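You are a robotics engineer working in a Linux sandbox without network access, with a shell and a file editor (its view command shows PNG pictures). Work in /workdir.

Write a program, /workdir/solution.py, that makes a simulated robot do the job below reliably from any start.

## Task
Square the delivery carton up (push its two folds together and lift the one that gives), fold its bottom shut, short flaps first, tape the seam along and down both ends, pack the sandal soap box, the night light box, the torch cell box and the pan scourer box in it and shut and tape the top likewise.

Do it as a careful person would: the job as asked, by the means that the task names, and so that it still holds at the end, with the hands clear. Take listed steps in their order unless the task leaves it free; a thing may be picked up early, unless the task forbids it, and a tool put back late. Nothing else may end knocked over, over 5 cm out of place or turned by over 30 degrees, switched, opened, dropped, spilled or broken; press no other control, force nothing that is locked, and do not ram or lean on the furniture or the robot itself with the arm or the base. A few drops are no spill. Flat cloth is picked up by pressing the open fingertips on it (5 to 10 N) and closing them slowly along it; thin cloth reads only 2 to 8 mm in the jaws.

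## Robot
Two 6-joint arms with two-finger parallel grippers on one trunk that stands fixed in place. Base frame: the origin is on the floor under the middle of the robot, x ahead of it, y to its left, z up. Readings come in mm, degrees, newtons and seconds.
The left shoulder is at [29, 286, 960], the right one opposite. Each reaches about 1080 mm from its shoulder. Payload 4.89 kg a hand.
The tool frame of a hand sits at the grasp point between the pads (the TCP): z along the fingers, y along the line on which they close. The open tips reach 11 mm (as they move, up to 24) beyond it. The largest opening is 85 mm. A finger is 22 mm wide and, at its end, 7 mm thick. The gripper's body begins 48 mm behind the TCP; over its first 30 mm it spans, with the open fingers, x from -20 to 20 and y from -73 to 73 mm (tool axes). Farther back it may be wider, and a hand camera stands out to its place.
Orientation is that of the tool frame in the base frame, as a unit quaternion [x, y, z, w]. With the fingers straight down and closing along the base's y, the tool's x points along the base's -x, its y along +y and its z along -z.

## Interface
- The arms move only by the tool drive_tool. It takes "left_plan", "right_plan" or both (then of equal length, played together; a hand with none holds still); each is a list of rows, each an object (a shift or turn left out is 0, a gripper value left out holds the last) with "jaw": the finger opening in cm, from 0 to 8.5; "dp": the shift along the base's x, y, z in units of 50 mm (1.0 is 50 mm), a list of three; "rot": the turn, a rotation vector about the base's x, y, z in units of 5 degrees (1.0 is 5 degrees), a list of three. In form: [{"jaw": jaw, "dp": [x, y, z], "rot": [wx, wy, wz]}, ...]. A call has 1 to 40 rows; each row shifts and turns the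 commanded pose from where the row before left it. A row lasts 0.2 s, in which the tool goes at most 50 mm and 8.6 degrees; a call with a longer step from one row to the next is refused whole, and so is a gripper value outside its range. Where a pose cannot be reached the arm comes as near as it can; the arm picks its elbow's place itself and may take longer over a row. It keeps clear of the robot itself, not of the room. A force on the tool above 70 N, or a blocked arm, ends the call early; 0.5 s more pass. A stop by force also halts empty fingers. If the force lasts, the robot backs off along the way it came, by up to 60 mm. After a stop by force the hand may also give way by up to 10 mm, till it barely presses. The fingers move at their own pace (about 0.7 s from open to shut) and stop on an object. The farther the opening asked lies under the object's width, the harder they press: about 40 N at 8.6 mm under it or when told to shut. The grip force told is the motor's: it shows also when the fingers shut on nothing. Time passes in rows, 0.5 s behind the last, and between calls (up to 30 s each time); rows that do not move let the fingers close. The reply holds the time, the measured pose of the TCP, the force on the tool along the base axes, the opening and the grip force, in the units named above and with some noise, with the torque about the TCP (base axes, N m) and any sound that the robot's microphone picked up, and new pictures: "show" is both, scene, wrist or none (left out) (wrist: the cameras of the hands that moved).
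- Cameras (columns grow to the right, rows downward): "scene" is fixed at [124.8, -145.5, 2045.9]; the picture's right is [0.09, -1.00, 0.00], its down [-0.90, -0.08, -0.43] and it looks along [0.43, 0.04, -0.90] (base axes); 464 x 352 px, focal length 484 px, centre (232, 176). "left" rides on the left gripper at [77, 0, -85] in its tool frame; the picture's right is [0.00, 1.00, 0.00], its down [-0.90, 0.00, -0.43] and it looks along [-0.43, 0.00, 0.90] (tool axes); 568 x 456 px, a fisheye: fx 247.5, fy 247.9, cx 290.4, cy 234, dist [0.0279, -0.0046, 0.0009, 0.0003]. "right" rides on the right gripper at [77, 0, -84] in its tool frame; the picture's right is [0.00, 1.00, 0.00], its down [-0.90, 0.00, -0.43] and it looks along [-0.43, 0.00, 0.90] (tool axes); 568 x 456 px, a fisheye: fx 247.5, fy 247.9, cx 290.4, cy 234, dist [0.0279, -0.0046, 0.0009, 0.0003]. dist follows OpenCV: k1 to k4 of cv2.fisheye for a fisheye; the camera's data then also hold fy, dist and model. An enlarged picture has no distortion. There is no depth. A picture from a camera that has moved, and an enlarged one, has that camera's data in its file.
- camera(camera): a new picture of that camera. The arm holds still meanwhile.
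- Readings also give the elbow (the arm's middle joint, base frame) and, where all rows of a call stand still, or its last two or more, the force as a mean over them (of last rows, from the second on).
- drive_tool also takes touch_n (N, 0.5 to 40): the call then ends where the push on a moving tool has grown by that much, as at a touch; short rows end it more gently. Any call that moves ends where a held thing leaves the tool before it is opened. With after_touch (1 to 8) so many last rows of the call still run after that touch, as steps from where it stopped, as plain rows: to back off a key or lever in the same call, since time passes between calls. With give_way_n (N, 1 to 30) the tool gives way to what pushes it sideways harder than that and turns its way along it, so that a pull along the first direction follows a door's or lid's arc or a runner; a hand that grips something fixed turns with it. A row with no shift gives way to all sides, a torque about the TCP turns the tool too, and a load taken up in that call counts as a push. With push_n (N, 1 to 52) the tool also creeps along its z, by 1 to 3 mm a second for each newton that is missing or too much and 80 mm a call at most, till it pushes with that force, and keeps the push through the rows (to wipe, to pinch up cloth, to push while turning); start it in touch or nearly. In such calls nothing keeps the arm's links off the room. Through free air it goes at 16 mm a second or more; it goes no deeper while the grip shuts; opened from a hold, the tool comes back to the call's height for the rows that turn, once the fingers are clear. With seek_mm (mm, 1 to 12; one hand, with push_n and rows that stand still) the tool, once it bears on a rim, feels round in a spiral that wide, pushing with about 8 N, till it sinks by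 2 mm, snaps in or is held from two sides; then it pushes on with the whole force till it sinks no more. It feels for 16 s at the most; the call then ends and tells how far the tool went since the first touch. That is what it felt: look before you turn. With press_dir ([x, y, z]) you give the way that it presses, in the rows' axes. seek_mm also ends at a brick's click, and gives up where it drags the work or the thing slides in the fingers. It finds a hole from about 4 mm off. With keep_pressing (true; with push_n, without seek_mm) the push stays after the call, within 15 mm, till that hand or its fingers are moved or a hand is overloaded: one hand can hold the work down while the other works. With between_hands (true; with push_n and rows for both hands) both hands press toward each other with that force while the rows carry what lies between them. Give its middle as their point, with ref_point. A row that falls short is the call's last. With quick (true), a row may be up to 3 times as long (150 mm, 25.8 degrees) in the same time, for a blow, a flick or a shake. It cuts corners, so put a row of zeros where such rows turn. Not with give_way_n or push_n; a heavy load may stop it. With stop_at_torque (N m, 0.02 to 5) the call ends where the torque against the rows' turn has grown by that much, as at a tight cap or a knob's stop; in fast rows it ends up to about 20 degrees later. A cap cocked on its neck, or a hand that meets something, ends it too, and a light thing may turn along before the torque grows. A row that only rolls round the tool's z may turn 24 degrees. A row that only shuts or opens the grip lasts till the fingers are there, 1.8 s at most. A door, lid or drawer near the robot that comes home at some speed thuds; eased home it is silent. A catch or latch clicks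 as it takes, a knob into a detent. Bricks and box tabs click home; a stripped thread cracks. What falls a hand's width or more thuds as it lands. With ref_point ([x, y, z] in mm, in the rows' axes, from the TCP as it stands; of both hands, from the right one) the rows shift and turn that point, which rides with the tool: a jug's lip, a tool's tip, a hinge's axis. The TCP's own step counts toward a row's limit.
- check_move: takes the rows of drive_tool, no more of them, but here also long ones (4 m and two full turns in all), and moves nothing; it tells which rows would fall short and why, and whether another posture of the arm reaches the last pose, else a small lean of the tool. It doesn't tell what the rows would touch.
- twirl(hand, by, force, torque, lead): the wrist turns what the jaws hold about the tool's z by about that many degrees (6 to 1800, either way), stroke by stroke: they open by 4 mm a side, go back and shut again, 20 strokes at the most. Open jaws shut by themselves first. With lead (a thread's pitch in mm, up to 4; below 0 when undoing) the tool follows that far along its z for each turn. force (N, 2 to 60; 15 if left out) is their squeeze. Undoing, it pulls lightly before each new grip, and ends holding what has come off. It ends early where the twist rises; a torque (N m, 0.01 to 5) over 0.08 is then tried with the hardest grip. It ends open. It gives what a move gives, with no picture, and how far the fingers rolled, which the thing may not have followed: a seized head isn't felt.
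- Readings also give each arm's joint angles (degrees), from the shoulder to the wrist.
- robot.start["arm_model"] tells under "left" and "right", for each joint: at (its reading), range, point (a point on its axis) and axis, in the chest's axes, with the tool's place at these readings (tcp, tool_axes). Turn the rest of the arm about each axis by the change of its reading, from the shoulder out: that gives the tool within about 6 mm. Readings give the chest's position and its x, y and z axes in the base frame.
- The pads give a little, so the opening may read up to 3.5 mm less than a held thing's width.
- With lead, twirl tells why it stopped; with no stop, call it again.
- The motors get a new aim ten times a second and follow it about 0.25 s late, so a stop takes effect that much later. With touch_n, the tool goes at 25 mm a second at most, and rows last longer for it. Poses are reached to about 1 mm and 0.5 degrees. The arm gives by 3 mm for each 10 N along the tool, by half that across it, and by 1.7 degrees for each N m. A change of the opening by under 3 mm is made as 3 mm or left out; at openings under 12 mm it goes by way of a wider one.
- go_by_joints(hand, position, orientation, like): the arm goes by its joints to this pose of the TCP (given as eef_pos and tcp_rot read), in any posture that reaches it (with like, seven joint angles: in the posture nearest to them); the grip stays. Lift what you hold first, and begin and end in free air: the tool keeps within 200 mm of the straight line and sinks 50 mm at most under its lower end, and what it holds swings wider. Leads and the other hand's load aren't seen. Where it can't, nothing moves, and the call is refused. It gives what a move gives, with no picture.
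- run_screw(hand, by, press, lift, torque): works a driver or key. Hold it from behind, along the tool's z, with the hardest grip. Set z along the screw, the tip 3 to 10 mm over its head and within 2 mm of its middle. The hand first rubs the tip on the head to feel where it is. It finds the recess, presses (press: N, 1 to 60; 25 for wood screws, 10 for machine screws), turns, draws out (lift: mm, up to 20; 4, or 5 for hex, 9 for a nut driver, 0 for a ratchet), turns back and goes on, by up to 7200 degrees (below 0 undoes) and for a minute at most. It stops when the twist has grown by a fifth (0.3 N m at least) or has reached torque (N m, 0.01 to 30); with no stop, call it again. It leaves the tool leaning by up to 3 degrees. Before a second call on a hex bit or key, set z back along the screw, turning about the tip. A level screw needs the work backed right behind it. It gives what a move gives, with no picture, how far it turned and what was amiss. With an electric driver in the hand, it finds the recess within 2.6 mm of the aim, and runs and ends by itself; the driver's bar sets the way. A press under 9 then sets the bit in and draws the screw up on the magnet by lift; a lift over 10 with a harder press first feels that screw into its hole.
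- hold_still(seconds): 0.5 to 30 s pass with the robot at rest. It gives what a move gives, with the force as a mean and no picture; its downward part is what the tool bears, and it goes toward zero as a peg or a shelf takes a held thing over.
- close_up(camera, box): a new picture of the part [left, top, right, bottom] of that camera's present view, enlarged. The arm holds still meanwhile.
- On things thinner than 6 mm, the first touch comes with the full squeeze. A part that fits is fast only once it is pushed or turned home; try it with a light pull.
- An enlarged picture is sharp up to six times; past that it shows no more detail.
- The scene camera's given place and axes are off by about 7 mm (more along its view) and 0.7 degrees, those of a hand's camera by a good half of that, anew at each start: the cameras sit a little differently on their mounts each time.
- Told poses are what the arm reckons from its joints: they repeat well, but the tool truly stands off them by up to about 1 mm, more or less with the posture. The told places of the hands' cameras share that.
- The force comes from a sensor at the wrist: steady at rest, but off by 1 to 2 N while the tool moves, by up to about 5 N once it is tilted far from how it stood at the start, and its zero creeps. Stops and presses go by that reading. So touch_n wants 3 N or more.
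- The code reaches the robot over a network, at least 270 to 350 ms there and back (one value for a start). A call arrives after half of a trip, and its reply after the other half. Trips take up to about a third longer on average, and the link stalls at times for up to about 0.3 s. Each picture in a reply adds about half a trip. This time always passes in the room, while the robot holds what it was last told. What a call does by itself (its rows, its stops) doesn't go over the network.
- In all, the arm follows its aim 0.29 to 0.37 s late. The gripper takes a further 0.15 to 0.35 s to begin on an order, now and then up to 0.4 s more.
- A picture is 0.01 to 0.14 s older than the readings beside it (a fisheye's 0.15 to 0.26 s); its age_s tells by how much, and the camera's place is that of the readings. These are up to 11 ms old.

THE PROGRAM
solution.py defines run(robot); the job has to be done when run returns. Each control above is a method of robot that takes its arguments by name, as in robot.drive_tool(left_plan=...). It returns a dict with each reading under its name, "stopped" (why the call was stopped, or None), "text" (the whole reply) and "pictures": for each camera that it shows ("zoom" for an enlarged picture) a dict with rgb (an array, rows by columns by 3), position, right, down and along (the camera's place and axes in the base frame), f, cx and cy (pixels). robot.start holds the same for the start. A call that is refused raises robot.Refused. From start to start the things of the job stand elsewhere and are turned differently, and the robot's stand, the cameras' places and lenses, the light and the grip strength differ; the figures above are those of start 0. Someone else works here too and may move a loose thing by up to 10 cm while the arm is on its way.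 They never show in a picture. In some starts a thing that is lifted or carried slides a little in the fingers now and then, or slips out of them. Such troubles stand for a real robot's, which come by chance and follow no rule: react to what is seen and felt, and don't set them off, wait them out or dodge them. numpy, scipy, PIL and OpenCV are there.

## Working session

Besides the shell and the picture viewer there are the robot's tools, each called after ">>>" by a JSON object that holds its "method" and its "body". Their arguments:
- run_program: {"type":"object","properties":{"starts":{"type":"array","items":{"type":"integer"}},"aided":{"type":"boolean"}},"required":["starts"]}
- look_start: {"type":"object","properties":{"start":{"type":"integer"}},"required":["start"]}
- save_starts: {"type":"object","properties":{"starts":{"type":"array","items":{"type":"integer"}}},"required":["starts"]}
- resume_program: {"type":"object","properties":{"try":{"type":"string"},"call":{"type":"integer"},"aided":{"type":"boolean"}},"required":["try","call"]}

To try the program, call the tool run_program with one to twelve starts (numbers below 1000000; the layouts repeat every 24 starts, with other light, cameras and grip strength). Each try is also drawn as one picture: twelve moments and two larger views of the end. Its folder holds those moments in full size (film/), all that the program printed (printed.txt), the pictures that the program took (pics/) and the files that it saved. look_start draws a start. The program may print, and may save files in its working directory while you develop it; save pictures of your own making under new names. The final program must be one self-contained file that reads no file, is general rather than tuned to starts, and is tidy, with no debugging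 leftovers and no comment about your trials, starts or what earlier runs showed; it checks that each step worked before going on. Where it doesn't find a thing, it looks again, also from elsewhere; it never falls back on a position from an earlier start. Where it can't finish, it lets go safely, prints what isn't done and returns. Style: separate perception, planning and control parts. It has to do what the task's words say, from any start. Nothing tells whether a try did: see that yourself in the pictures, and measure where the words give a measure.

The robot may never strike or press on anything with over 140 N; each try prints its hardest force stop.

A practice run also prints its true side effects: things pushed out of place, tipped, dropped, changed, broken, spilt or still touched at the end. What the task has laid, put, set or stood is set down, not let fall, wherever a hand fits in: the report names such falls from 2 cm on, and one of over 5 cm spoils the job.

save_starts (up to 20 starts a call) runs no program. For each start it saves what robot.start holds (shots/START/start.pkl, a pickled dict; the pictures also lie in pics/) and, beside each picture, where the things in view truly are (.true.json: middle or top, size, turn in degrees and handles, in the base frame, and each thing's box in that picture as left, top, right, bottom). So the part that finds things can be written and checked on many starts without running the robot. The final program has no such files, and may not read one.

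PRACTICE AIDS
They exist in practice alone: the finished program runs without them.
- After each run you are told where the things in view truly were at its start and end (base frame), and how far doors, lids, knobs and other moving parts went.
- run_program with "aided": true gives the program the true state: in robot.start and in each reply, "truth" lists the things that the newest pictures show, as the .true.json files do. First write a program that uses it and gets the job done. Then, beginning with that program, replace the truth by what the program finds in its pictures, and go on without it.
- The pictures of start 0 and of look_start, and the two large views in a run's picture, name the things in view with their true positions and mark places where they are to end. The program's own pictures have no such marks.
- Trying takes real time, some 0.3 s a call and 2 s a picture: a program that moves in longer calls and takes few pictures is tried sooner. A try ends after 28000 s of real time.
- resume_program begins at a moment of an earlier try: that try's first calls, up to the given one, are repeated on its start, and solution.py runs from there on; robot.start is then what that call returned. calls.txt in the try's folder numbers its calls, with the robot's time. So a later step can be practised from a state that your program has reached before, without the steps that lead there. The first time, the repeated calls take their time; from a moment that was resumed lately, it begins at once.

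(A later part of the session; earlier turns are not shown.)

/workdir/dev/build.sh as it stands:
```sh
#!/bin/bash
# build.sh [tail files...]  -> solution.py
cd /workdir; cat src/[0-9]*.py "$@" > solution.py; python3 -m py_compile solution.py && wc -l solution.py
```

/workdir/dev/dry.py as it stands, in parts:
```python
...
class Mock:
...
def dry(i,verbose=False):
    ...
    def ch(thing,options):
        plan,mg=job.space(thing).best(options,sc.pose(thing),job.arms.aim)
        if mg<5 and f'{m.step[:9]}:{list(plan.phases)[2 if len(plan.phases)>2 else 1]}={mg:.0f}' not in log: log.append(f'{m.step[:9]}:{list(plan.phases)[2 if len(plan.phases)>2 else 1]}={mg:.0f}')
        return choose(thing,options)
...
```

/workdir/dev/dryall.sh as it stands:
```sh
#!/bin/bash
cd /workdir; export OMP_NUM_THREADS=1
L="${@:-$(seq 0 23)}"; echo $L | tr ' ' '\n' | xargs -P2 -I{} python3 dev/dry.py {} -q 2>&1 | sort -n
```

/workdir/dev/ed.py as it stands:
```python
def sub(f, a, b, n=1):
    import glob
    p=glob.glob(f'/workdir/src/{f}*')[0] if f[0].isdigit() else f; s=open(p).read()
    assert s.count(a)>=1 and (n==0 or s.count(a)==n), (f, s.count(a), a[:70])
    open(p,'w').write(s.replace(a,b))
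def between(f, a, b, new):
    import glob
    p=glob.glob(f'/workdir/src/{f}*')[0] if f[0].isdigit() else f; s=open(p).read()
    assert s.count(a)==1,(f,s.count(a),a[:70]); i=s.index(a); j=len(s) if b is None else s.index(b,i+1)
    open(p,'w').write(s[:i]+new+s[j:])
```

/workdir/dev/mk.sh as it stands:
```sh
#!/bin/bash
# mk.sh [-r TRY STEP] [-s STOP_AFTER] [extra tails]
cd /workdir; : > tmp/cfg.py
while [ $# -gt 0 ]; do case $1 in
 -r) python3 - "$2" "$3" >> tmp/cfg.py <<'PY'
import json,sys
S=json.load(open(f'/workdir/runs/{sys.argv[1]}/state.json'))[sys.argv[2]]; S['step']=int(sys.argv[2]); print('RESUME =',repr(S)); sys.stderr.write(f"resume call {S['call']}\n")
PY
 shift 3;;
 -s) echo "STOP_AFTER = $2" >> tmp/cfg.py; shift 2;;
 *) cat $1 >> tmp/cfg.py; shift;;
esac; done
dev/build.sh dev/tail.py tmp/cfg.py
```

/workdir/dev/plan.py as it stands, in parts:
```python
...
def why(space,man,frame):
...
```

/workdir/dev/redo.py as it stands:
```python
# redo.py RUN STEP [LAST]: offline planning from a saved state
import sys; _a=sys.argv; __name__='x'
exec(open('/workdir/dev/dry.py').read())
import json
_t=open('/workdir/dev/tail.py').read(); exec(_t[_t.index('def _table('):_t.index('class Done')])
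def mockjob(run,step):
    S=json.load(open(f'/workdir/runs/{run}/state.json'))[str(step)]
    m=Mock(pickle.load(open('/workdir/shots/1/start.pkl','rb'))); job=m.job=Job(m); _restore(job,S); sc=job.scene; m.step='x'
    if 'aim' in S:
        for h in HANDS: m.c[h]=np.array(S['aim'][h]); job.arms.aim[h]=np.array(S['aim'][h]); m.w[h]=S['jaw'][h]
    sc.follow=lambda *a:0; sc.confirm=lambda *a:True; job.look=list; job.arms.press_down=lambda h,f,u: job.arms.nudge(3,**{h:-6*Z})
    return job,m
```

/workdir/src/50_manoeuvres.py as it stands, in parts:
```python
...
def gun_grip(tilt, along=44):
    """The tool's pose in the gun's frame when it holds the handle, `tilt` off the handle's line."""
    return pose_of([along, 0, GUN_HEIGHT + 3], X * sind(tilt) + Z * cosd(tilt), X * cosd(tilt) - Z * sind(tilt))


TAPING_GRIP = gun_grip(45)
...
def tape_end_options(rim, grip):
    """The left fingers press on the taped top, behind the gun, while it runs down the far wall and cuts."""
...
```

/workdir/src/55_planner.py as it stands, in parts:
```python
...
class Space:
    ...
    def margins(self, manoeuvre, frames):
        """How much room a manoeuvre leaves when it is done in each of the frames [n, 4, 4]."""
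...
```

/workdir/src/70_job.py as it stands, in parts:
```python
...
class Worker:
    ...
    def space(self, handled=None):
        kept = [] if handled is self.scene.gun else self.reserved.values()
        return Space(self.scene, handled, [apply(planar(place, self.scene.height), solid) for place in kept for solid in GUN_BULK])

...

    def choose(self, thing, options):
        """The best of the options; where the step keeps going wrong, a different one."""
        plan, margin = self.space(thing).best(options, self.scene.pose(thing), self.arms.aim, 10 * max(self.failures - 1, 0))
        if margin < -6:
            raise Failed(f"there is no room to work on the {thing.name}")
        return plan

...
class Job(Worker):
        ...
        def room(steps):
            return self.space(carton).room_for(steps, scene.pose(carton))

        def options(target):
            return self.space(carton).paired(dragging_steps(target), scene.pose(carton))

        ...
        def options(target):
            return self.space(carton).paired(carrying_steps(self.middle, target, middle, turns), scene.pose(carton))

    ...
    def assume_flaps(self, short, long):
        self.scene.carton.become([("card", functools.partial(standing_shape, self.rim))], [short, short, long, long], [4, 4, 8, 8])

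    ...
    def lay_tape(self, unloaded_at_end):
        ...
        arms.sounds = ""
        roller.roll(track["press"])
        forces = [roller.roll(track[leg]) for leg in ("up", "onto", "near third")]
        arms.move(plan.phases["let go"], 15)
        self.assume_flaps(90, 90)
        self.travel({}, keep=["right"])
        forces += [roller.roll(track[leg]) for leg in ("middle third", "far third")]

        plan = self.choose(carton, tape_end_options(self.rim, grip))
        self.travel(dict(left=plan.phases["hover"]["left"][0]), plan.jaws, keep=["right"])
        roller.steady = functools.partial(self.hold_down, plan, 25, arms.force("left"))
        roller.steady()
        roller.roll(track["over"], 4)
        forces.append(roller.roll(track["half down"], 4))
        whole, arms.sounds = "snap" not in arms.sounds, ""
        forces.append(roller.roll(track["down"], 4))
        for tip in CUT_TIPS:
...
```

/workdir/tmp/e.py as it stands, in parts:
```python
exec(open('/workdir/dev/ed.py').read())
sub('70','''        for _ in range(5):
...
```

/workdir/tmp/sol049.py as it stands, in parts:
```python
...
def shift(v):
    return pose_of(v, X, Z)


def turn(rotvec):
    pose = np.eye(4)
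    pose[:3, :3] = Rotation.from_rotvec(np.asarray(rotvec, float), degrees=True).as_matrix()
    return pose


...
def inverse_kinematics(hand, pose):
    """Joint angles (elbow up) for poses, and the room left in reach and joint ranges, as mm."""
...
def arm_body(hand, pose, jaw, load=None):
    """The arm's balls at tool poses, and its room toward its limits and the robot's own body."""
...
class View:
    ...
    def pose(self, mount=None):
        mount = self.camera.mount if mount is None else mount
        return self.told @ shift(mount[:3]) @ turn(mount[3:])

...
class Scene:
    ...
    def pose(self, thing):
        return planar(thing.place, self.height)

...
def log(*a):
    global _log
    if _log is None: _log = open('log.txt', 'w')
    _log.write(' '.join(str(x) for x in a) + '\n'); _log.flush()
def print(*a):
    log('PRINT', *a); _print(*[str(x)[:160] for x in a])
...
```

```bash
cd /workdir && dev/mk.sh && cat > tmp/a.py <<'EOF'
exec(open('/workdir/dev/rv.py').read())
job,m=mockjob('052_start75',14); sc=job.scene; sc.carton.place=np.array([392.8,-97.1,-20.2]); job.assume_flaps(90,90)
job.reserved['rest']=sc.gun.place.copy(); gp=sc.gun.place; sc.gun.place=None
sp=job.space(sc.carton); fr=sc.pose(sc.carton)
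for d,a in ((0,0),(1,-1.4),(1,-2.8),(-1,1.4)):
    g=TAPING_GRIP.copy(); g[:3,3]+=np.array([1.4,0,-1.8])*d; g[:3,:3]=turn(a*Y)[:3,:3]@g[:3,:3]
    O=tape_end_options(job.rim,g); M=np.array([sp.margins(o,fr[None])[0] for o in O]); print(a,M); print(why(sp,O[M.argmax()],fr))
    for nm,ph in O[0].phases.items():
        if 'right' in ph:
            b=arm_body('right',fr@ph['right'],22,O[0].loads['right']); k=b.room.argmin(); print('  ',nm,k,b.room[k],inverse_kinematics('right',fr@ph['right'][k]))
EOF
OMP_NUM_THREADS=1 python3 tmp/a.py
```

```text
2558 solution.py
0 [  8.1   8.1   8.1   7.    8.1   8.1   8.1  -2.4   8.1   8.1   8.1  -1.7   8.1   8.1   8.1 -12.1]
{'rroom': (8, 'roll')}
   hover 0 28.555716914421623 (array([ 74. ,   5.6, 150.9, 213.2, 127.4, -39.4]), np.float64(28.555716914421623))
   roll 0 8.06771860373209 (array([ 81.7,  17. , 149.5, 219.5, 133.7, -33.6]), np.float64(33.90952146963923))
   away 0 18.972336779436205 (array([ 58.3, -12.7, 153.3, 190.4,  99.3, -26.8]), np.float64(18.972336779436205))
-1.4 [  3.2   3.2   3.2   3.2   3.2   3.2   3.2  -2.4   3.2   3.2   3.2  -1.7   3.2   3.2   3.2 -12.1]
{'rroom': (3, 'roll')}
   hover 0 29.20945790558801 (array([ 74.4,   5.3, 150. , 210.6, 128.6, -38.3]), np.float64(31.829785090100472))
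   roll 1 3.22850793310937 (array([ 81.8,  20.2, 149. , 220.4, 134.6, -32.3]), np.float64(35.859188440749904))
   away 0 22.866519842187472 (array([ 58.9, -12.6, 152.3, 188.2, 100.4, -26.2]), np.float64(22.866519842187472))
-2.8 [ -2.1  -2.1  -2.1  -2.1  -2.1  -2.1  -2.1  -2.4  -2.1  -2.1  -2.1  -2.1  -2.1  -2.1  -2.1 -12.1]
{'rroom': (-2, 'roll')}
   hover 0 24.034752061752897 (array([ 75. ,   4.7, 149.3, 207.6, 130. , -36.9]), np.float64(34.61276064135086))
   roll 0 -2.115912963487375 (array([ 82.3,  15.4, 148.2, 212.9, 135.7, -30.7]), np.float64(37.36499653344458))
   away 0 26.395891153929483 (array([ 59.5, -13.1, 151.4, 185.5, 101.5, -25.5]), np.float64(26.395891153929483))
1.4 [  8.6   8.6   8.6   7.    8.6   8.6   8.6  -2.4   8.6   8.6   8.6  -1.7   8.6   8.6   8.6 -12.1]
{'rroom': (9, 'roll')}
   hover 0 25.294608786988192 (array([ 73.6,   5.9, 151.7, 215.8, 126.2, -40.5]), np.float64(25.294608786988192))
   roll 4 8.637203878752075 (array([ 49.7, -13.3, 155.8, 194.2,  92. , -32.4]), np.float64(8.637203878752075))
   away 0 15.094652349195485 (array([ 57.6, -12.8, 154.2, 192.7,  98.2, -27.4]), np.float64(15.094652349195485))
```

```bash
cd /workdir && cat > tmp/a.py <<'EOF'
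import re,glob,numpy as np
A=[]
for f in sorted(glob.glob('/workdir/runs/04[27]*/log.txt')+glob.glob('/workdir/runs/052*/log.txt')):
    cum=None
    for l in open(f):
        if 'grip_gun' in l: cum=np.zeros(6); n=0
        if 'in hand gun (' in l and cum is not None:
            cum+=[float(x) for x in re.findall(r'-?\d+\.?\d*',l)]; n+=1
            if n==2: A.append(cum.copy())
A=np.array(A); print(len(A)); print(np.percentile(A,[0,5,25,50,75,95,100],axis=0).round(1))
EOF
python3 tmp/a.py; grep -n "TAPING_GRIP" src/*.py | cut -c1-170
```

```text
71
[[ -6.8  -0.7  -5.3  -0.1 -10.4  -0.5]
 [ -1.6  -0.5  -4.1   0.   -4.6  -0.4]
 [  1.5  -0.4  -3.7   0.   -3.2  -0.3]
 [  2.3  -0.2  -3.2   0.1  -2.2  -0.1]
 [  2.7   0.1  -2.7   0.1  -1.6   0. ]
 [  3.4   0.5  -2.2   0.2  -1.4   0.2]
 [  3.8   0.9   3.5   0.2  -0.7   0.3]]
src/50_manoeuvres.py:231:TAPING_GRIP = gun_grip(45)
src/50_manoeuvres.py:430:    return [options(rim, TAPING_GRIP) for options in (tape_middle_options, tape_end_options, tape_start_options)]
src/70_job.py:441:        plan = self.grip_gun(lambda: gun_handling_options([TAPING_GRIP]))
src/70_job.py:481:        fit_for_rest = [grip for grip in FETCHING_GRIPS if self.room_at_gun([grip], rest) > 0] or [TAPING_GRIP]
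src/70_job.py:567:        self.free_gun([TAPING_GRIP], gap)
src/70_job.py:577:        if self.room_at_gun([TAPING_GRIP], self.scene.gun.place) < 3:
src/70_job.py:614:        over = gun_poses(roller_track(self.rim)["over"], TAPING_GRIP)[0]
```

```bash
cd /workdir && python3 - <<'EOF'
exec(open('/workdir/dev/ed.py').read())
sub('50','''TAPING_GRIP = gun_grip(45)
''','''TAPING_GRIP = gun_grip(45)
DROOPED_GRIP = shift([2, 0, -3]) @ gun_grip(42.5)  # what the gun's weight makes of it
''')
sub('50','options(rim, TAPING_GRIP) for options','options(rim, DROOPED_GRIP) for options')
sub('70','''    def choose(self, thing, options):
''','''    def choose(self, thing, options, least=-6):
''')
sub('70','''10 * max(self.failures - 1, 0))
        if margin < -6:''','''10 * max(self.failures - 1, 0))
        if margin < least:''')
sub('70','self.choose(carton, tape_end_options(self.rim, grip))','self.choose(carton, tape_end_options(self.rim, grip), -15)')
EOF
dev/mk.sh; grep -n "gun_in_hand" dev/dry.py dev/redo.py | cut -c1-200; (dev/dryall.sh > tmp/dry.txt 2>&1 &) ; for s in 79 83; do grep -n -B14 -A22 "PRINT Could" runs/052_start$s/log.txt | grep -v " cam \|back_off\|roller at" | cut -c1-175; done
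```

```text
2559 solution.py
dev/dry.py:70:gun_in_hand=lambda v,t,g:g
333-    locate carton [ 482.  -181.2  -39.9    0.6    0.8  -23.3  -20.7] share 0.95 moved 0.2 spread [0.4 0.4 0.2 0.6 0.6 0.6 0.7] 
334-    locate tray [372.  180.3  73. ] share 0.48 moved 144.0 spread [1.4 1.6 1.1] 
335-    locate night light box [544.7 121.3  71.8] share 0.14 moved 1.8 spread [8.1 5.7 9.8] 
336-== 11 pack the night light box (call 199, t 627)
337-  200 t632 travel:1756 r13 L[543.1 119.5 856.5] F[0.1 0.8 0. ] w60/0 R[ 430.6 -560.2 1179.9] F[-0.4  0.6 -0.3] w85/0 
339-    locate night light box [547.  121.9  71.9] share 0.95 moved 3.2 spread [0.6 0.9 0.9] 
340-    confirm 3.1649829307731547 [547.  121.9  71.9] []
341-    locate tape gun [ 409.3 -616.8   25.1] share 0.00 moved 0.0 spread [25. 25. 12.] 
342-  202 t637 pick_box:2354 r8 L[546.2 118.2 782.2] F[-0.4  0.6  0.3] w60/0 
343-  203 t639 pick_box:2356 r3 L[546.2 118.2 782.3] F[-0.2  0.8  0.5] w37/0 
344-  204 t642 pick_box:2358 r3 L[546.2 118.2 782.3] F[-0.1  0.5  0.4] w60/0 
345:PRINT Could not pack the night light box: the fingers missed the night light box
346-  205 t643 note_fall:1741 r0 L[546.2 118.2 782.3] F[-0.3  0.5  0.4] w60/0 R[ 430.7 -560.1 1179.9] F[-0.5  0.3 -0.4] w85/0 
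350-== 11 pack the night light box (call 208, t 652)
351-  209 t654 travel:1756 r3 L[545.7 118.5 857. ] F[0.5 0.8 0.2] w60/0 R[ 430.4 -560.  1180. ] F[-0.1  0.5 -0.3] w85/0 
353-    locate night light box [485.9 153.   63.3] share 0.51 moved 71.9 spread [0.9 1.1 1.3] 
354-    confirm None [547.  121.9  71.9] []
355-  211 t658 travel:1756 r9 L[393.8 167.3 963.4] F[-0.9 -0.9 -1.2] w85/0 R[ 429.4 -560.4 1179.7] F[-0.4  0.5 -0.8] w85/0 
357-    locate night light box [484.2 154.9  60.3] share 0.85 moved 75.4 spread [0.7 0.8 1. ] 
358-    locate tape gun [ 412.8 -614.9   24.5] share 0.14 moved 4.9 spread [10.9 18.5  8.4] 
359-  213 t661 travel:1756 r8 L[481.6 150.9 856.2] F[-0.3  0.6  0. ] w60/0 R[ 431.1 -559.5 1179.9] F[-0.3 -0.2 -1. ] w85/0 
361-    locate night light box [485.4 154.1  59.8] share 1.00 moved 1.7 spread [0.6 0.8 0.9] 
362-    confirm 1.6530268093036211 [485.  154.4  59.9] []
363-    locate tape gun [ 469.6 -491.3   64. ] share 0.15 moved 199.1 spread [17.9 19.1  7.9] 
364-  215 t666 pick_box:2354 r8 L[483.5 151.3 782.3] F[-0.1  0.1  0.1] w60/0 
365-  216 t668 pick_box:2356 r3 L[483.4 151.3 782.4] F[0.4 0.6 0.2] w41/17 
366-  217 t671 pick_box:2361 r8 L[483.2 151.4 881.4] F[ 0.   0.1 -1.3] w41/16 
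367-  218 t676 travel:1756 r19 L[ 498.5 -199.3  981.6] F[ 0.1  0.6 -0.6] w41/16 R[ 429.5 -559.4 1180. ] F[-1.2  0.1 -0.7] w85/0 
--
498-  305 t951 new:2486 r4 R[293.9 -25.8 981.7] F[-8.9  6.7 -7.4] w22/43 
500-  306 t954 new:2486 r8 R[293.4 -25.6 966.2] F[-9.5  8.5 -5.1] w22/43 heard: rip 
502-  307 t956 new:2486 r4 R[293.5 -24.7 966. ] F[-8.   6.6 -6.1] w22/43 
504-  308 t958 new:2486 r8 R[292.8 -25.  951.7] F[-8.8  7.1 -5.5] w22/43 heard: rip 
506-  309 t961 new:2486 r10 R[314.1 -43.1 970.6] F[-9.3  7.7 -4.7] w22/43 heard: snap 
508-  310 t964 lay_tape:2327 r7 R[298.7 -28.6 970.2] F[-0.6  1.7 -6.2] w22/43 
509-  311 t967 lay_tape:2328 r12 R[ 304.6  -34.3 1090.8] F[-1.4  1.4 -6. ] w22/43 
510-  312 t969 lay_tape:2329 r7 L[ 575.5 -183.3  951.9] F[-1.1  0.6  0.1] w20/0 
511-  313 t977 travel:1756 r40 L[ 430.   330.  1179.8] F[-0.5  0.6  0. ] w20/0 R[ 470.  -609.4 1000.5] F[-0.6  0.  -1.1] w0/31 heard: thud stopped in row 36 (right hand): the 
512:PRINT Could not tape the top: what the right hand held has slipped out
513-  314 t979 note_fall:1741 r0 L[ 430.   330.  1179.8] F[-0.1  0.6  0. ] w20/0 R[ 469.9 -609.4 1000.7] F[-0.9  0.1 -1. ] w0/31 
517-  318 t992 travel:1756 r14 L[ 559.7  119.7 1149.4] F[-0.1  0.9  0.3] w85/0 R[ 559.5 -439.8 1149.3] F[-0.4 -0.2 -0.6] w85/0 
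520-  321 t997 travel:1756 r14 L[ 580.5    0.3 1090.7] F[-0.3  0.7  0.3] w85/0 R[ 580.6 -340.2 1090.2] F[-0.2 -0.3 -0.8] w85/0 
523-  324 t1004 travel:1756 r26 L[ 580.4    0.1 1090.6] F[-0.2  0.5  0.3] w85/0 R[ 580.4 -359.5 1090.3] F[-0.1  0.7 -0.1] w85/0 
526-  327 t1012 travel:1756 r26 L[ 429.9  330.4 1179.5] F[-0.9  0.9  0.5] w85/0 R[ 456.8 -936.1 1014.5] F[-0.4 -0.1  0.1] w85/0 
528-  329 t1020 travel:1756 r32 L[ 395.7 -519.  1020.7] F[-1.7 -0.1 -0.9] w85/0 R[ 487.7 -789.9 1136. ] F[ 0.3  0.  -0.3] w85/0 
531-    rediscover tape gun True [ 404.9 -794.6   99.4] 180  
532-== 14 tape the top (call 331, t 1020)
533-  332 t1036 travel:1756 r23 L[ 358.    21.8 1012.6] F[-0.6 -0.3 -0.6] w85/0 R[ 612.  -390.  1012.4] F[-0.6  0.3  0.4] w85/0 
394-  240 t799 travel:1756 r13 L[ 590.7 -153.4 1055.4] F[0.3 0.1 0.3] w85/0 R[ 665.5 -317.9 1028.4] F[-1.7 -1.4  0.4] w85/0 
397-    locate carton [ 710.8 -163.9  -39.9    0.     2.   -23.7  -18.5] share 0.89 moved 0.1 spread [0.4 0.4 0.2 0.6 0.6 0.6 0.6] 
398-    locate night light box [792.3 151.  114.7] share 0.31 moved 5.8 spread [4.4 3.7 7.6] 
399-== 11 pack the night light box (call 242, t 799)
400-  243 t807 travel:1756 r26 L[ 430.   330.6 1179.6] F[ 0.8 -0.3  0.2] w85/0 R[783.6 153.4 855.7] F[ 0.3 -0.2 -0.6] w60/0 
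402-    locate night light box [799.7 156.7 117.5] share 0.65 moved 5.1 spread [0.7 0.8 0.9] 
403-    confirm 5.114570743634707 [795.6 155.3 113.4] []
404-    locate tape gun [ 823.2 -568.5   31.4] share 0.00 moved 0.0 spread [25. 25. 12.] 
405-  245 t812 pick_box:2354 r8 R[794.6 158.3 781.4] F[ 0.5  0.1 -0.2] w60/0 
406-  246 t814 pick_box:2356 r3 R[794.7 158.3 783.1] F[1.1 0.3 2.1] w44/18 
407-  247 t816 pick_box:2361 r8 R[784.2 155.3 857.8] F[ 0.  -0.4 -0.6] w38/0 stopped in row 7 (right hand): the held thing left the tool; the comma
408:PRINT Could not pack the night light box: what the right hand held has slipped out
409-  248 t818 note_fall:1741 r0 L[ 430.1  330.5 1179.6] F[ 0.8 -0.2  0.3] w85/0 R[784.4 155.4 857.7] F[ 0.3 -0.4 -0.8] w38/0 
413-  252 t835 travel:1756 r30 L[722.1 327.3 981.8] F[-0.6 -0.3  0.9] w85/0 R[ 429.7 -560.2 1179.5] F[ 0.   0.3 -0.5] w85/0 
415-  254 t842 travel:1756 r26 L[ 628.1  136.7 1108.4] F[ 0.1  0.4 -0.1] w85/0 R[ 779.1   -9.4 1108.9] F[-2.7 -1.2  1.4] w85/0 
418-    rediscover night light box True [802.3 158.5 112.9] 0 Goods(name='night light box', size=(118, 42, 36), hue=(0.44, -0.46)) 
419-== 11 pack the night light box (call 256, t 842)
420-  257 t851 travel:1756 r26 L[ 430.1  330.  1180.4] F[ 0.6 -0.5  0.2] w85/0 R[794.8 151.4 855.8] F[-1.4 -0.5  0.3] w60/0 
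422-    locate night light box [807.1 161.6 112.5] share 0.67 moved 5.8 spread [0.6 0.8 0.9] 
423-    confirm 5.832090225382695 [802.  159.  113.1] []
424-    locate tape gun [ 823.2 -568.5   31.4] share 0.00 moved 0.0 spread [25. 25. 12.] 
425-  259 t856 pick_box:2354 r8 R[803.1 155.9 781.6] F[-1.  -0.5  0.5] w60/0 
426-  260 t858 pick_box:2356 r3 R[803.3 155.8 781.9] F[-0.3  0.1  3. ] w44/18 
427-  261 t861 pick_box:2361 r8 R[790.  150.5 880.3] F[-1.  -0.6 -0.9] w44/18 
428-  262 t865 travel:1756 r16 L[ 430.2  330.1 1180.4] F[ 0.7 -0.5  0.2] w85/0 R[ 726.8 -181.7  981.2] F[-0.6 -0.5 -0.6] w44/18 
430-    locate carton [ 709.8 -163.6  -39.8    0.5    0.9  -21.8  -18.9] share 0.90 moved 1.3 spread [0.8 0.7 0.2 0.9 0.9 2.4 0.7] 
```

```bash
cd /workdir && cat dev/tapestat.py | head -30; cat dev/tapepics.py | head -30
```

```text
import sys,glob,re
for f in sorted(sum([glob.glob(f'/workdir/runs/{p}*/log.txt') for p in sys.argv[1:]],[])):
    for sec in re.split(r'\n(?=== )',open(f).read()):
        if 'roller at' not in sec: continue
        out=[];last=None;snap=False
        for l in sec.split('\n'):
            if 'snap' in l: snap=True
            m=re.search(r'roller at (\[.*?\]) lean (\S+) want (\S+) felt (\S+) offset \[(.*)\]',l)
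            if m:
                if m[1]!=last: out.append('%.0f'%float(m[4]))
                last=m[1]; off=m[5]
                if snap: out.append('SNAP'); snap=False
        print(f.split('/')[-2][2:],sec[3:5],*out,'LATE' if snap else '','off',*[round(float(x)) for x in off.split()[::2]],'FAIL' if 'PRINT Could' in sec else '')
_wrap(Roller, 'roll', lambda s, r, *a: s.arms.picture('right'))
```

```bash
cd /workdir && python3 dev/tapestat.py 052; cat > dev/ends.py <<'EOF'
# crops of the tape check pictures: bottom (L,R), top (L,R) per run -> tmp/m.png
import sys,glob,re,os,cv2,numpy as np
rows=[]
for d in sorted(sum([glob.glob(f'/workdir/runs/{p}*') for p in sys.argv[1:]],[])):
    files=[f for f in sorted(glob.glob(d+'/pics/*.png')) if not os.path.basename(f).startswith('000')]
    if os.path.exists(d+'/log.txt'):
        k=0;last={}
        for l in open(d+'/log.txt'):
            if l.startswith('== '): st=int(l.split()[1])
            if re.match(r'  \d+ cam ',l): last.setdefault(st,[]).append(k); k+=1
        idx=last.get(5,[0,0])[-2:]+last.get(14,[0,0])[-2:]
    else: idx=[-2,-1]
    ims=[cv2.imread(files[i])[150:330,180:400].copy() for i in idx]
    cv2.putText(ims[0],d.split('start')[-1],(2,14),0,0.5,(0,255,255),1)
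    rows.append(np.hstack(ims))
n=8//len(idx)
rows+=[rows[0]*0]*(-len(rows)%n)
cv2.imwrite('/workdir/tmp/m.png',np.vstack([np.hstack(rows[i:i+n]) for i in range(0,len(rows),n)]))
EOF
python3 dev/ends.py 052
```

```text
2_start72 5  5 6 13 12 11 7 7 6 7 SNAP  off -2 1 
2_start72 14 6 7 12 13 10 7 5 5 LATE off 20 0 FAIL
2_start72 14 6 6 10 14 8 8 8 8 8 SNAP  off -4 -2 
2_start73 5  7 6 14 14 7 6 8 8 8 SNAP  off -3 -1 
2_start73 14 6 6 11 15 9 7 10 9 9 SNAP  off -3 0 
2_start74 5  6 5 8 14 8 6 8 8 8 SNAP  off -6 -2 
2_start74 14 4 6 10 14 8 6 9 8 9 SNAP  off -4 -3 
2_start75 5  4 6 12 13 7 5 8 7 7 SNAP  off -4 -2 
2_start75 14 5 6 13 12 8 7 LATE off -5 -1 FAIL
2_start75 14 4 6 13 14 7 6 8 9 8 SNAP  off -7 -1 
2_start76 5  4 6 9 15 9 7 7 8 8 SNAP  off -5 -2 
2_start76 14 4 6 10 13 8 7 10 9 9 SNAP  off -6 -4 
2_start77 5  4 6 11 13 8 6 8 8 7 SNAP  off -4 -1 
2_start77 14 5 6 11 13 8 6 10 9 9 SNAP  off -6 -2 
2_start78 5  7 6 13 13 9 8 9 10 9 SNAP  off -2 0 
2_start78 14 6 7 12 16 8 7 11 9 9 SNAP  off -2 -1 
2_start79 5  6 7 12 14 9 7 8 8 7 SNAP  off -3 -1 
2_start79 14 6 8 13 16 7 7 10 10 9 SNAP  off -3 -1 FAIL
2_start80 5  5 6 9 14 8 6 8 8 10 SNAP  off -5 -2 
2_start80 14 6 7 9 13 7 8 10 8 9 SNAP  off -3 -2 
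2_start81 5  5 6 9 12 8 6 7 8 8 SNAP  off -5 -4 
2_start81 14 4 7 8 13 8 7 8 8 8 SNAP  off -5 -3 
2_start82 5  6 6 17 15 8 5 9 10 9 SNAP  off -4 0 
2_start82 14 5 7 17 14 7 5 11 8 8 SNAP  off -4 0 
2_start83 5  4 6 10 13 9 7 8 8 7 SNAP  off -6 -2 
2_start83 14 5 6 13 14 10 7 10 9 9 SNAP  off -7 1 
```

View /workdir/tmp/m.png

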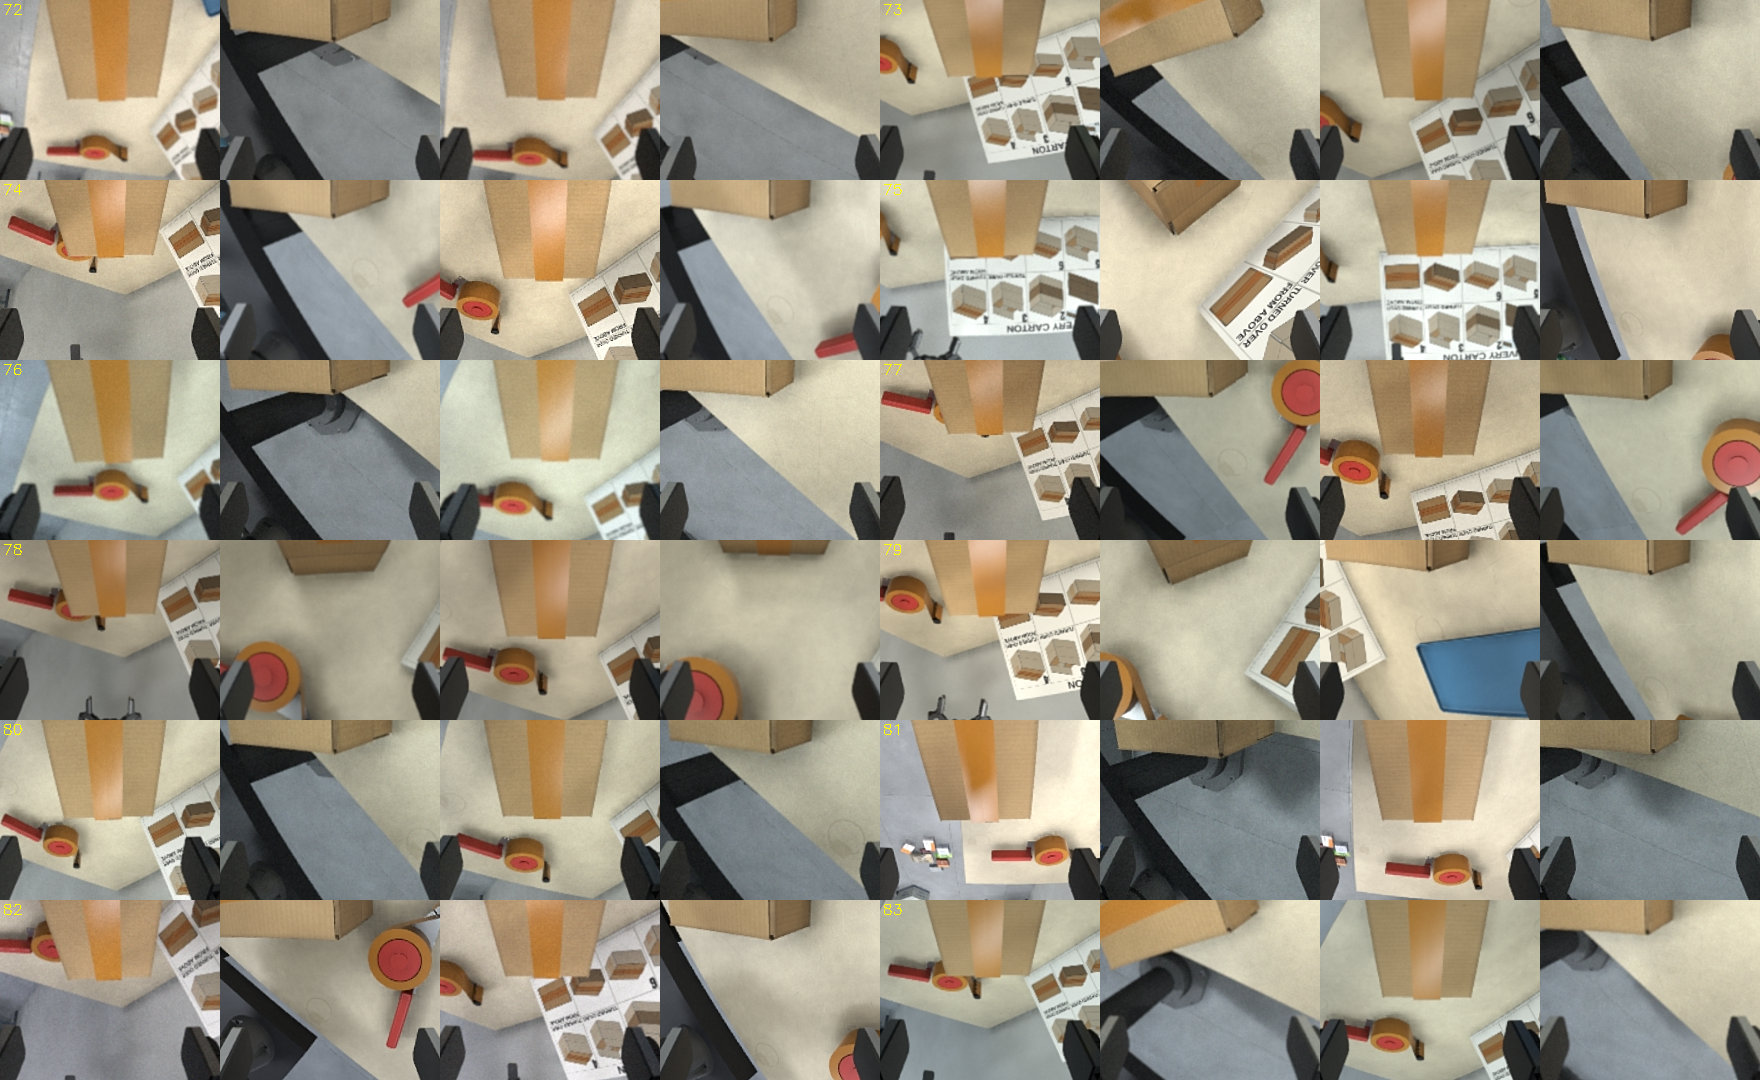

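```bash
cd /workdir && sed -i 's/\[150:330,180:400\]/[40:215,170:410]/' dev/ends.py && python3 dev/ends.py 052; sed -n '/^def untaped/,/^$/p' src/4*.py
```

```text
def untaped(views, frame, rim):
    """The stretches of the seam and the end walls on which no view shows a band unlike the card beside it."""
    end, top = HALF_LENGTH + CARD / 2, rim + CARD / 2
    stretches = {"the seam": (grid(np.arange(-100, 101, 20), [0], [top]), Z),
                 "the left end": (grid([-end], [0], top - np.array([10, 22, 34])), -X),
                 "the right end": (grid([end], [0], top - np.array([10, 22, 34])), X)}
    bare = []
    for name, (points, normal) in stretches.items():
        contrasts = []
        for view in views:
            if unit(view.pose()[:3, 3] - apply(frame, points).mean(0)) @ frame[:3, :3] @ normal > 0.1:
                pixels = view.project(apply(frame, points[:, None] + Y * column([-10, 10, -42, 42])))
                colours = np.stack([lookup(np.ascontiguousarray(layer), pixels)
                                    for layer in (*np.moveaxis(view.hue, -1, 0), 0.3 * np.log(view.light + 0.02))], -1)
                contrasts.append(np.linalg.norm(colours[:, :2] - colours[:, 2:], axis=-1))
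        if contrasts and (np.max(contrasts, axis=0).min(-1) < 0.06).mean() > 0.15:
            bare.append(name)
    return bare
```

View /workdir/tmp/m.png

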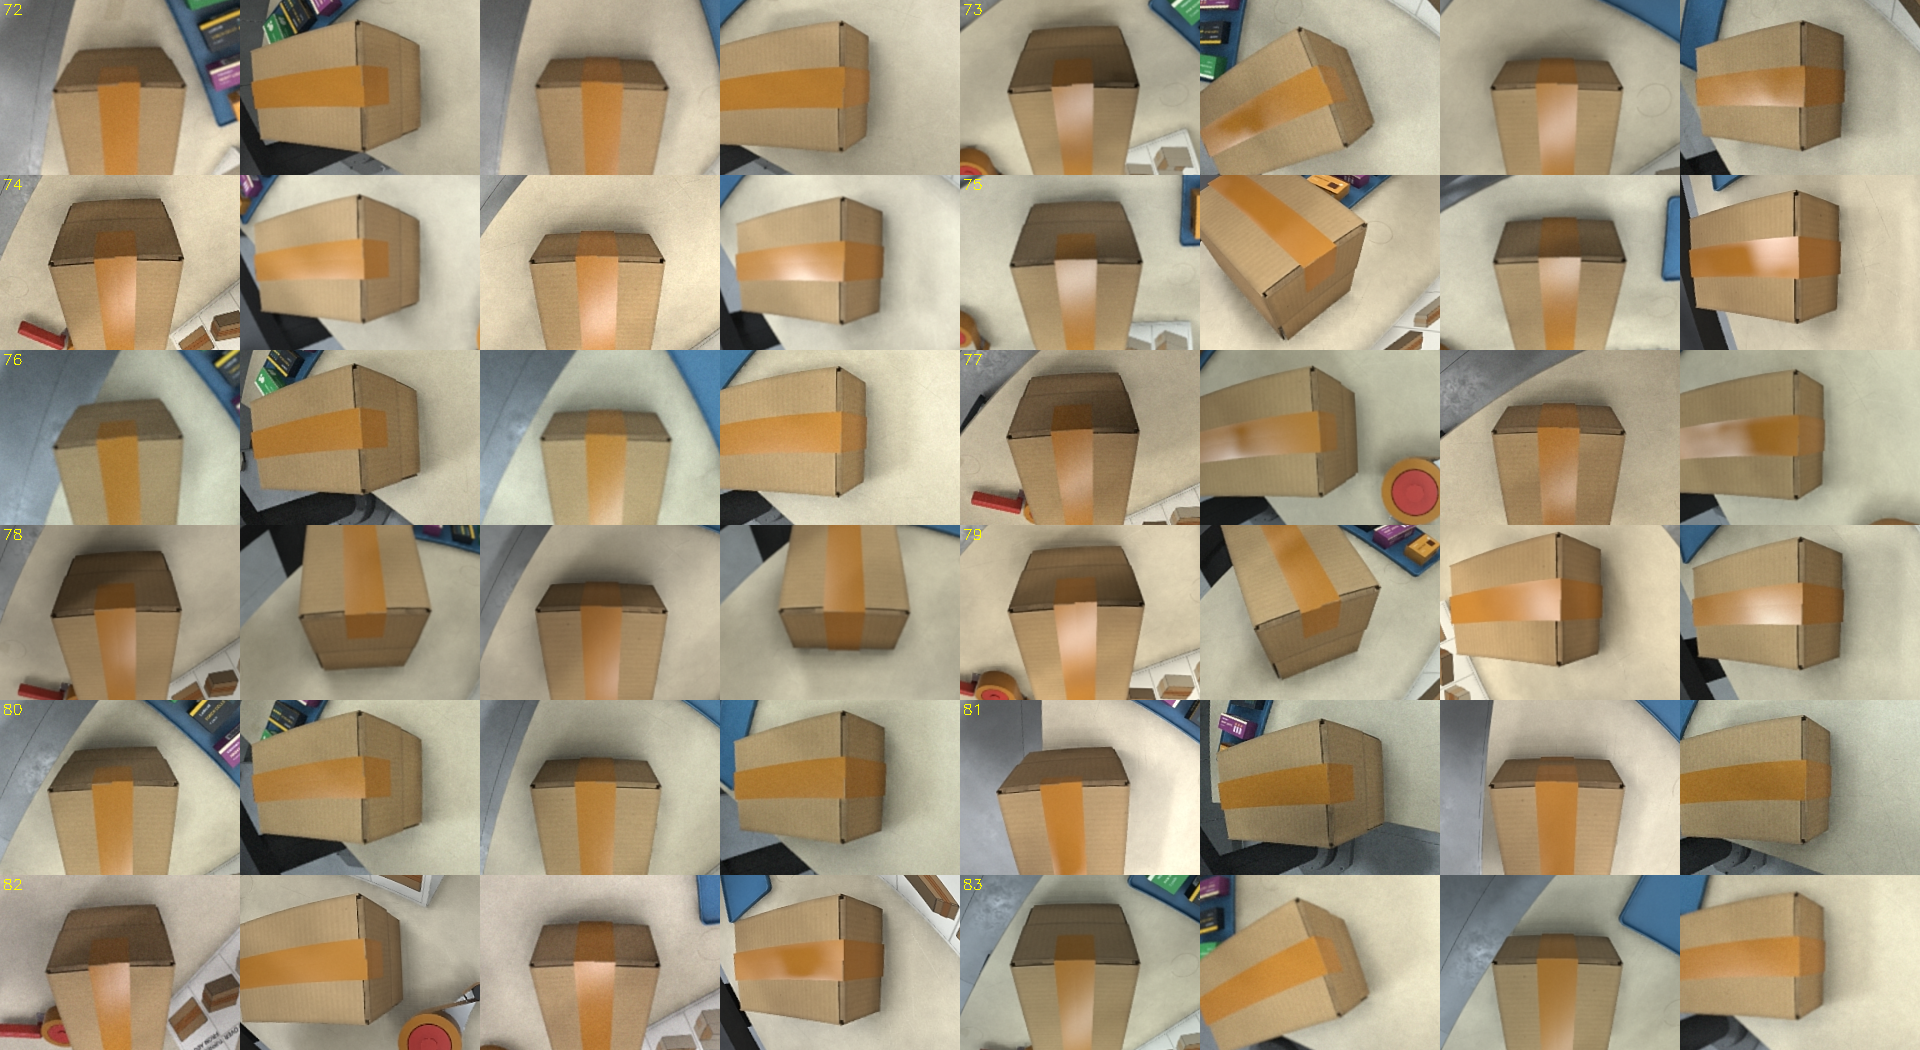

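```bash
cd /workdir; for i in $(seq 55); do pgrep -f dev/dry.py >/dev/null || break; sleep 10; done; cat tmp/dry.txt
```

```text
0 FAILED square the carton up the fingers do not hold the lifted fold down [] []
1 FAILED square the carton up the fingers do not hold the lifted fold down [] []
2 FAILED square the carton up the fingers do not hold the lifted fold down [] []
3 FAILED square the carton up the fingers do not hold the lifted fold down ['GUN[40,-80,30]'] []
4 FAILED square the carton up the fingers do not hold the lifted fold down [] []
5 FAILED square the carton up the fingers do not hold the lifted fold down [] []
6 FAILED square the carton up the fingers do not hold the lifted fold down [] []
7 FAILED square the carton up the fingers do not hold the lifted fold down [] []
8 FAILED square the carton up the fingers do not hold the lifted fold down [] []
9 FAILED square the carton up the fingers do not hold the lifted fold down [] []
10 FAILED square the carton up the fingers do not hold the lifted fold down ['GUN[20,-80,30]'] []
11 FAILED square the carton up the fingers do not hold the lifted fold down [] []
12 FAILED square the carton up the fingers do not hold the lifted fold down [] []
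13 FAILED square the carton up the fingers do not hold the lifted fold down [] []
14 FAILED square the carton up the fingers do not hold the lifted fold down [] []
15 FAILED square the carton up the fingers do not hold the lifted fold down ['GUN[40,-80,15]'] []
16 FAILED square the carton up the fingers do not hold the lifted fold down [] []
17 FAILED square the carton up the fingers do not hold the lifted fold down ['GUN[20,-20,30]'] []
18 FAILED square the carton up the fingers do not hold the lifted fold down [] []
19 FAILED square the carton up the fingers do not hold the lifted fold down [] []
20 FAILED square the carton up the fingers do not hold the lifted fold down ['GUN[0,0,15]'] []
21 FAILED square the carton up the fingers do not hold the lifted fold down ['GUN[0,-40,15]'] []
22 FAILED square the carton up the fingers do not hold the lifted fold down [] []
23 FAILED square the carton up the fingers do not hold the lifted fold down [] []
```

```bash
cd /workdir && sed -n 1,75p dev/dry.py | cut -c1-250
```

```text
exec(open('/workdir/dev/lib.py').read())
class Mock:
    class Refused(Exception): pass
    def __init__(s,st):
        s.start=st; s.t=0; s.n=0; s.w={h:85. for h in HANDS}; s.job=None; s.worst={}
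        s.c={h:Arms(s).measured(h) for h in HANDS}
    def reply(s,stop=None):
        d={'stopped':stop,'text':'','time_s':s.t,'pictures':{}}
        for h in HANDS:
            d[h+'_eef_pos']=s.c[h][:3,3]; d[h+'_tcp_rot']=Rotation.from_matrix(s.c[h][:3,:3]).as_quat(); d[h+'_ft_force']=[0,0,0]; d[h+'_width']=max(s.w[h],22 if s.w[h]==0 else 0); d[h+'_finger_force']=20
        # clamp force
        gap=np.linalg.norm(s.c['left'][:3,3]-s.c['right'][:3,3])
        if s.w['left']==70 and gap<260: u=unit(s.c['right'][:3,3]-s.c['left'][:3,3]); d['right_ft_force']=17*u; d['left_ft_force']=-17*u
        return d
    def note(s,k,v):
        if v<s.worst.get(k,(1e9,))[0]: s.worst[k]=(round(float(v)),s.step)
    def drive_tool(s,left_plan=None,right_plan=None,touch_n=None,**kw):
        pl={h:v for h,v in(('left',left_plan),('right',right_plan)) if v}; s.n+=1; P={h:[] for h in HANDS}; stop=None
        assert len(set(map(len,pl.values())))==1 and max(map(len,pl.values()))<=40
        for i in range(len(next(iter(pl.values())))):
            for h,v in pl.items():
                r=v[i]; assert np.linalg.norm(r['dp'])<=1.001 and np.linalg.norm(r['rot'])<=1.72,r
                p=s.c[h][:3,3]+np.array(r['dp'])*50; s.c[h]=turn(np.array(r['rot'])*5)@s.c[h]; s.c[h][:3,3]=p; s.w[h]=r['jaw']*10
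            for h in HANDS: P[h].append(s.c[h])
            s.t+=.2
            if touch_n and s.step.startswith('find') and min(s.c[h][2,3] for h in HANDS)<758.5: stop='changed by'; break
        s.t+=.9
        B={h:arm_body(h,np.array(P[h]),s.w[h]) for h in HANDS}
        s.note('room',min(b.room.min() for b in B.values()))
        s.note('links',arms_gap(B['left'],B['right'],99).min())
        sc=s.job.scene
        if sc.table.place is not None:
            for th in (sc.leaflet,sc.tray,sc.table):
                O=Obstacles([apply(sc.pose(th),x) for x in th.solids()])
                if not s.step.startswith('pack') or th is not sc.tray: s.note(th.name,min(O.gap(b.centres,b.radii).min() for b in B.values()))
        return s.reply(stop)
    def hold_still(s,seconds): s.t+=seconds; return s.reply()
def dry(i,verbose=False):
    table,places=pickle.load(open(f'/workdir/tmp/layout{i}.pkl','rb'))
    m=Mock(pickle.load(open(f'/workdir/shots/{i}/start.pkl','rb'))); job=m.job=Job(m); sc=job.scene; m.pics=0
    def survey(v):
        sc.height=740; sc.table.place=_table(table)
        for x,p in zip([sc.carton,sc.gun,sc.tray,sc.leaflet]+sc.boxes,places): x.place=np.array(p,float)
        return []
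    def look(c): m.pics+=len(c); return list(c)
    sc.survey=survey; sc.correct_height=lambda *a:None; sc.follow=lambda *a:0; sc.confirm=lambda *a:True; job.look=look
    job.arms.press_down=lambda h,f,u: job.arms.nudge(3,**{h:-2*Z})+0
    log=[]; choose=job.choose
    def ch(thing,options):
        plan,mg=job.space(thing).best(options,sc.pose(thing),job.arms.aim)
        if mg<5 and f'{m.step[:9]}:{list(plan.phases)[2 if len(plan.phases)>2 else 1]}={mg:.0f}' not in log: log.append(f'{m.step[:9]}:{list(plan.phases)[2 if len(plan.phases)>2 else 1]}={mg:.0f}')
        return choose(thing,options)
    job.choose=ch; t0=time.time(); pl=[]
    carry=job.carry
    def cr(turns,*a):
        carry(turns,*a); pl.append(m.step[:4]+('~' if turns==0 else '')+str(sc.carton.place.round().astype(int).tolist()).replace(' ',''))
    job.carry=cr
    for name,step in job.steps():
        m.step=name; t1=time.time(); before=None if sc.carton.place is None else (sc.carton.place.copy(),sc.gun.place.copy())
        try: step()
        except Failed as e:
            print(i,'FAILED',name,e,pl,log,flush=True)
            if verbose: raise
            return job
        if before and abs(before[0]-sc.carton.place).max()>1 and name.startswith('squ'): pl.append(name[:4]+str(sc.carton.place.round().astype(int).tolist()).replace(' ',''))
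        if before and abs(before[1]-sc.gun.place).max()>1 and name.startswith(('make','squ')): pl.append('GUN'+str((sc.gun.place-before[1]).round().astype(int).tolist()).replace(' ',''))
        if verbose: print(name,'%.0f %.0fs'%(m.t,time.time()-t1),flush=True)
    print(i,f'ok t{m.t:.0f} calls{m.n} pics{m.pics} cpu{time.time()-t0:.0f}',*pl,{k:(v[0],v[1][:9]) for k,v in m.worst.items() if v[0]<5},*log,flush=True)
    return job
gun_in_hand=lambda v,t,g:g
Scene.glance=lambda *a:False
untaped=lambda *a:[]
_d=Roller._drive
Roller._drive=lambda s,leg,step:(leg[3][-1,0],_d(s,leg,step)[1])
if __name__=='__main__':
```

```bash
cd /workdir && python3 - <<'EOF'
t=open('dev/dry.py').read()
t=t.replace("        return d\n    def note","        if s.w['left']==60 and s.w['right']==60 and s.c['left'][2,3]<775 and s.c['right'][2,3]>890: d['right_ft_force']=[0,0,15]\n        return d\n    def note")
t=t.replace("def ch(thing,options):","def ch(thing,options,*a):").replace("return choose(thing,options)","return choose(thing,options,*a)")
open('dev/dry.py','w').write(t)
EOF
timeout 575 dev/dryall.sh > tmp/dry.txt 2>&1; cat tmp/dry.txt
```

```text
(no output)
```

```bash
cd /workdir && pkill -f dev/dry.py; (nohup dev/dryall.sh > tmp/dry.txt 2>&1 &); sleep 570; cat tmp/dry.txt
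```

```text
(no output)
```

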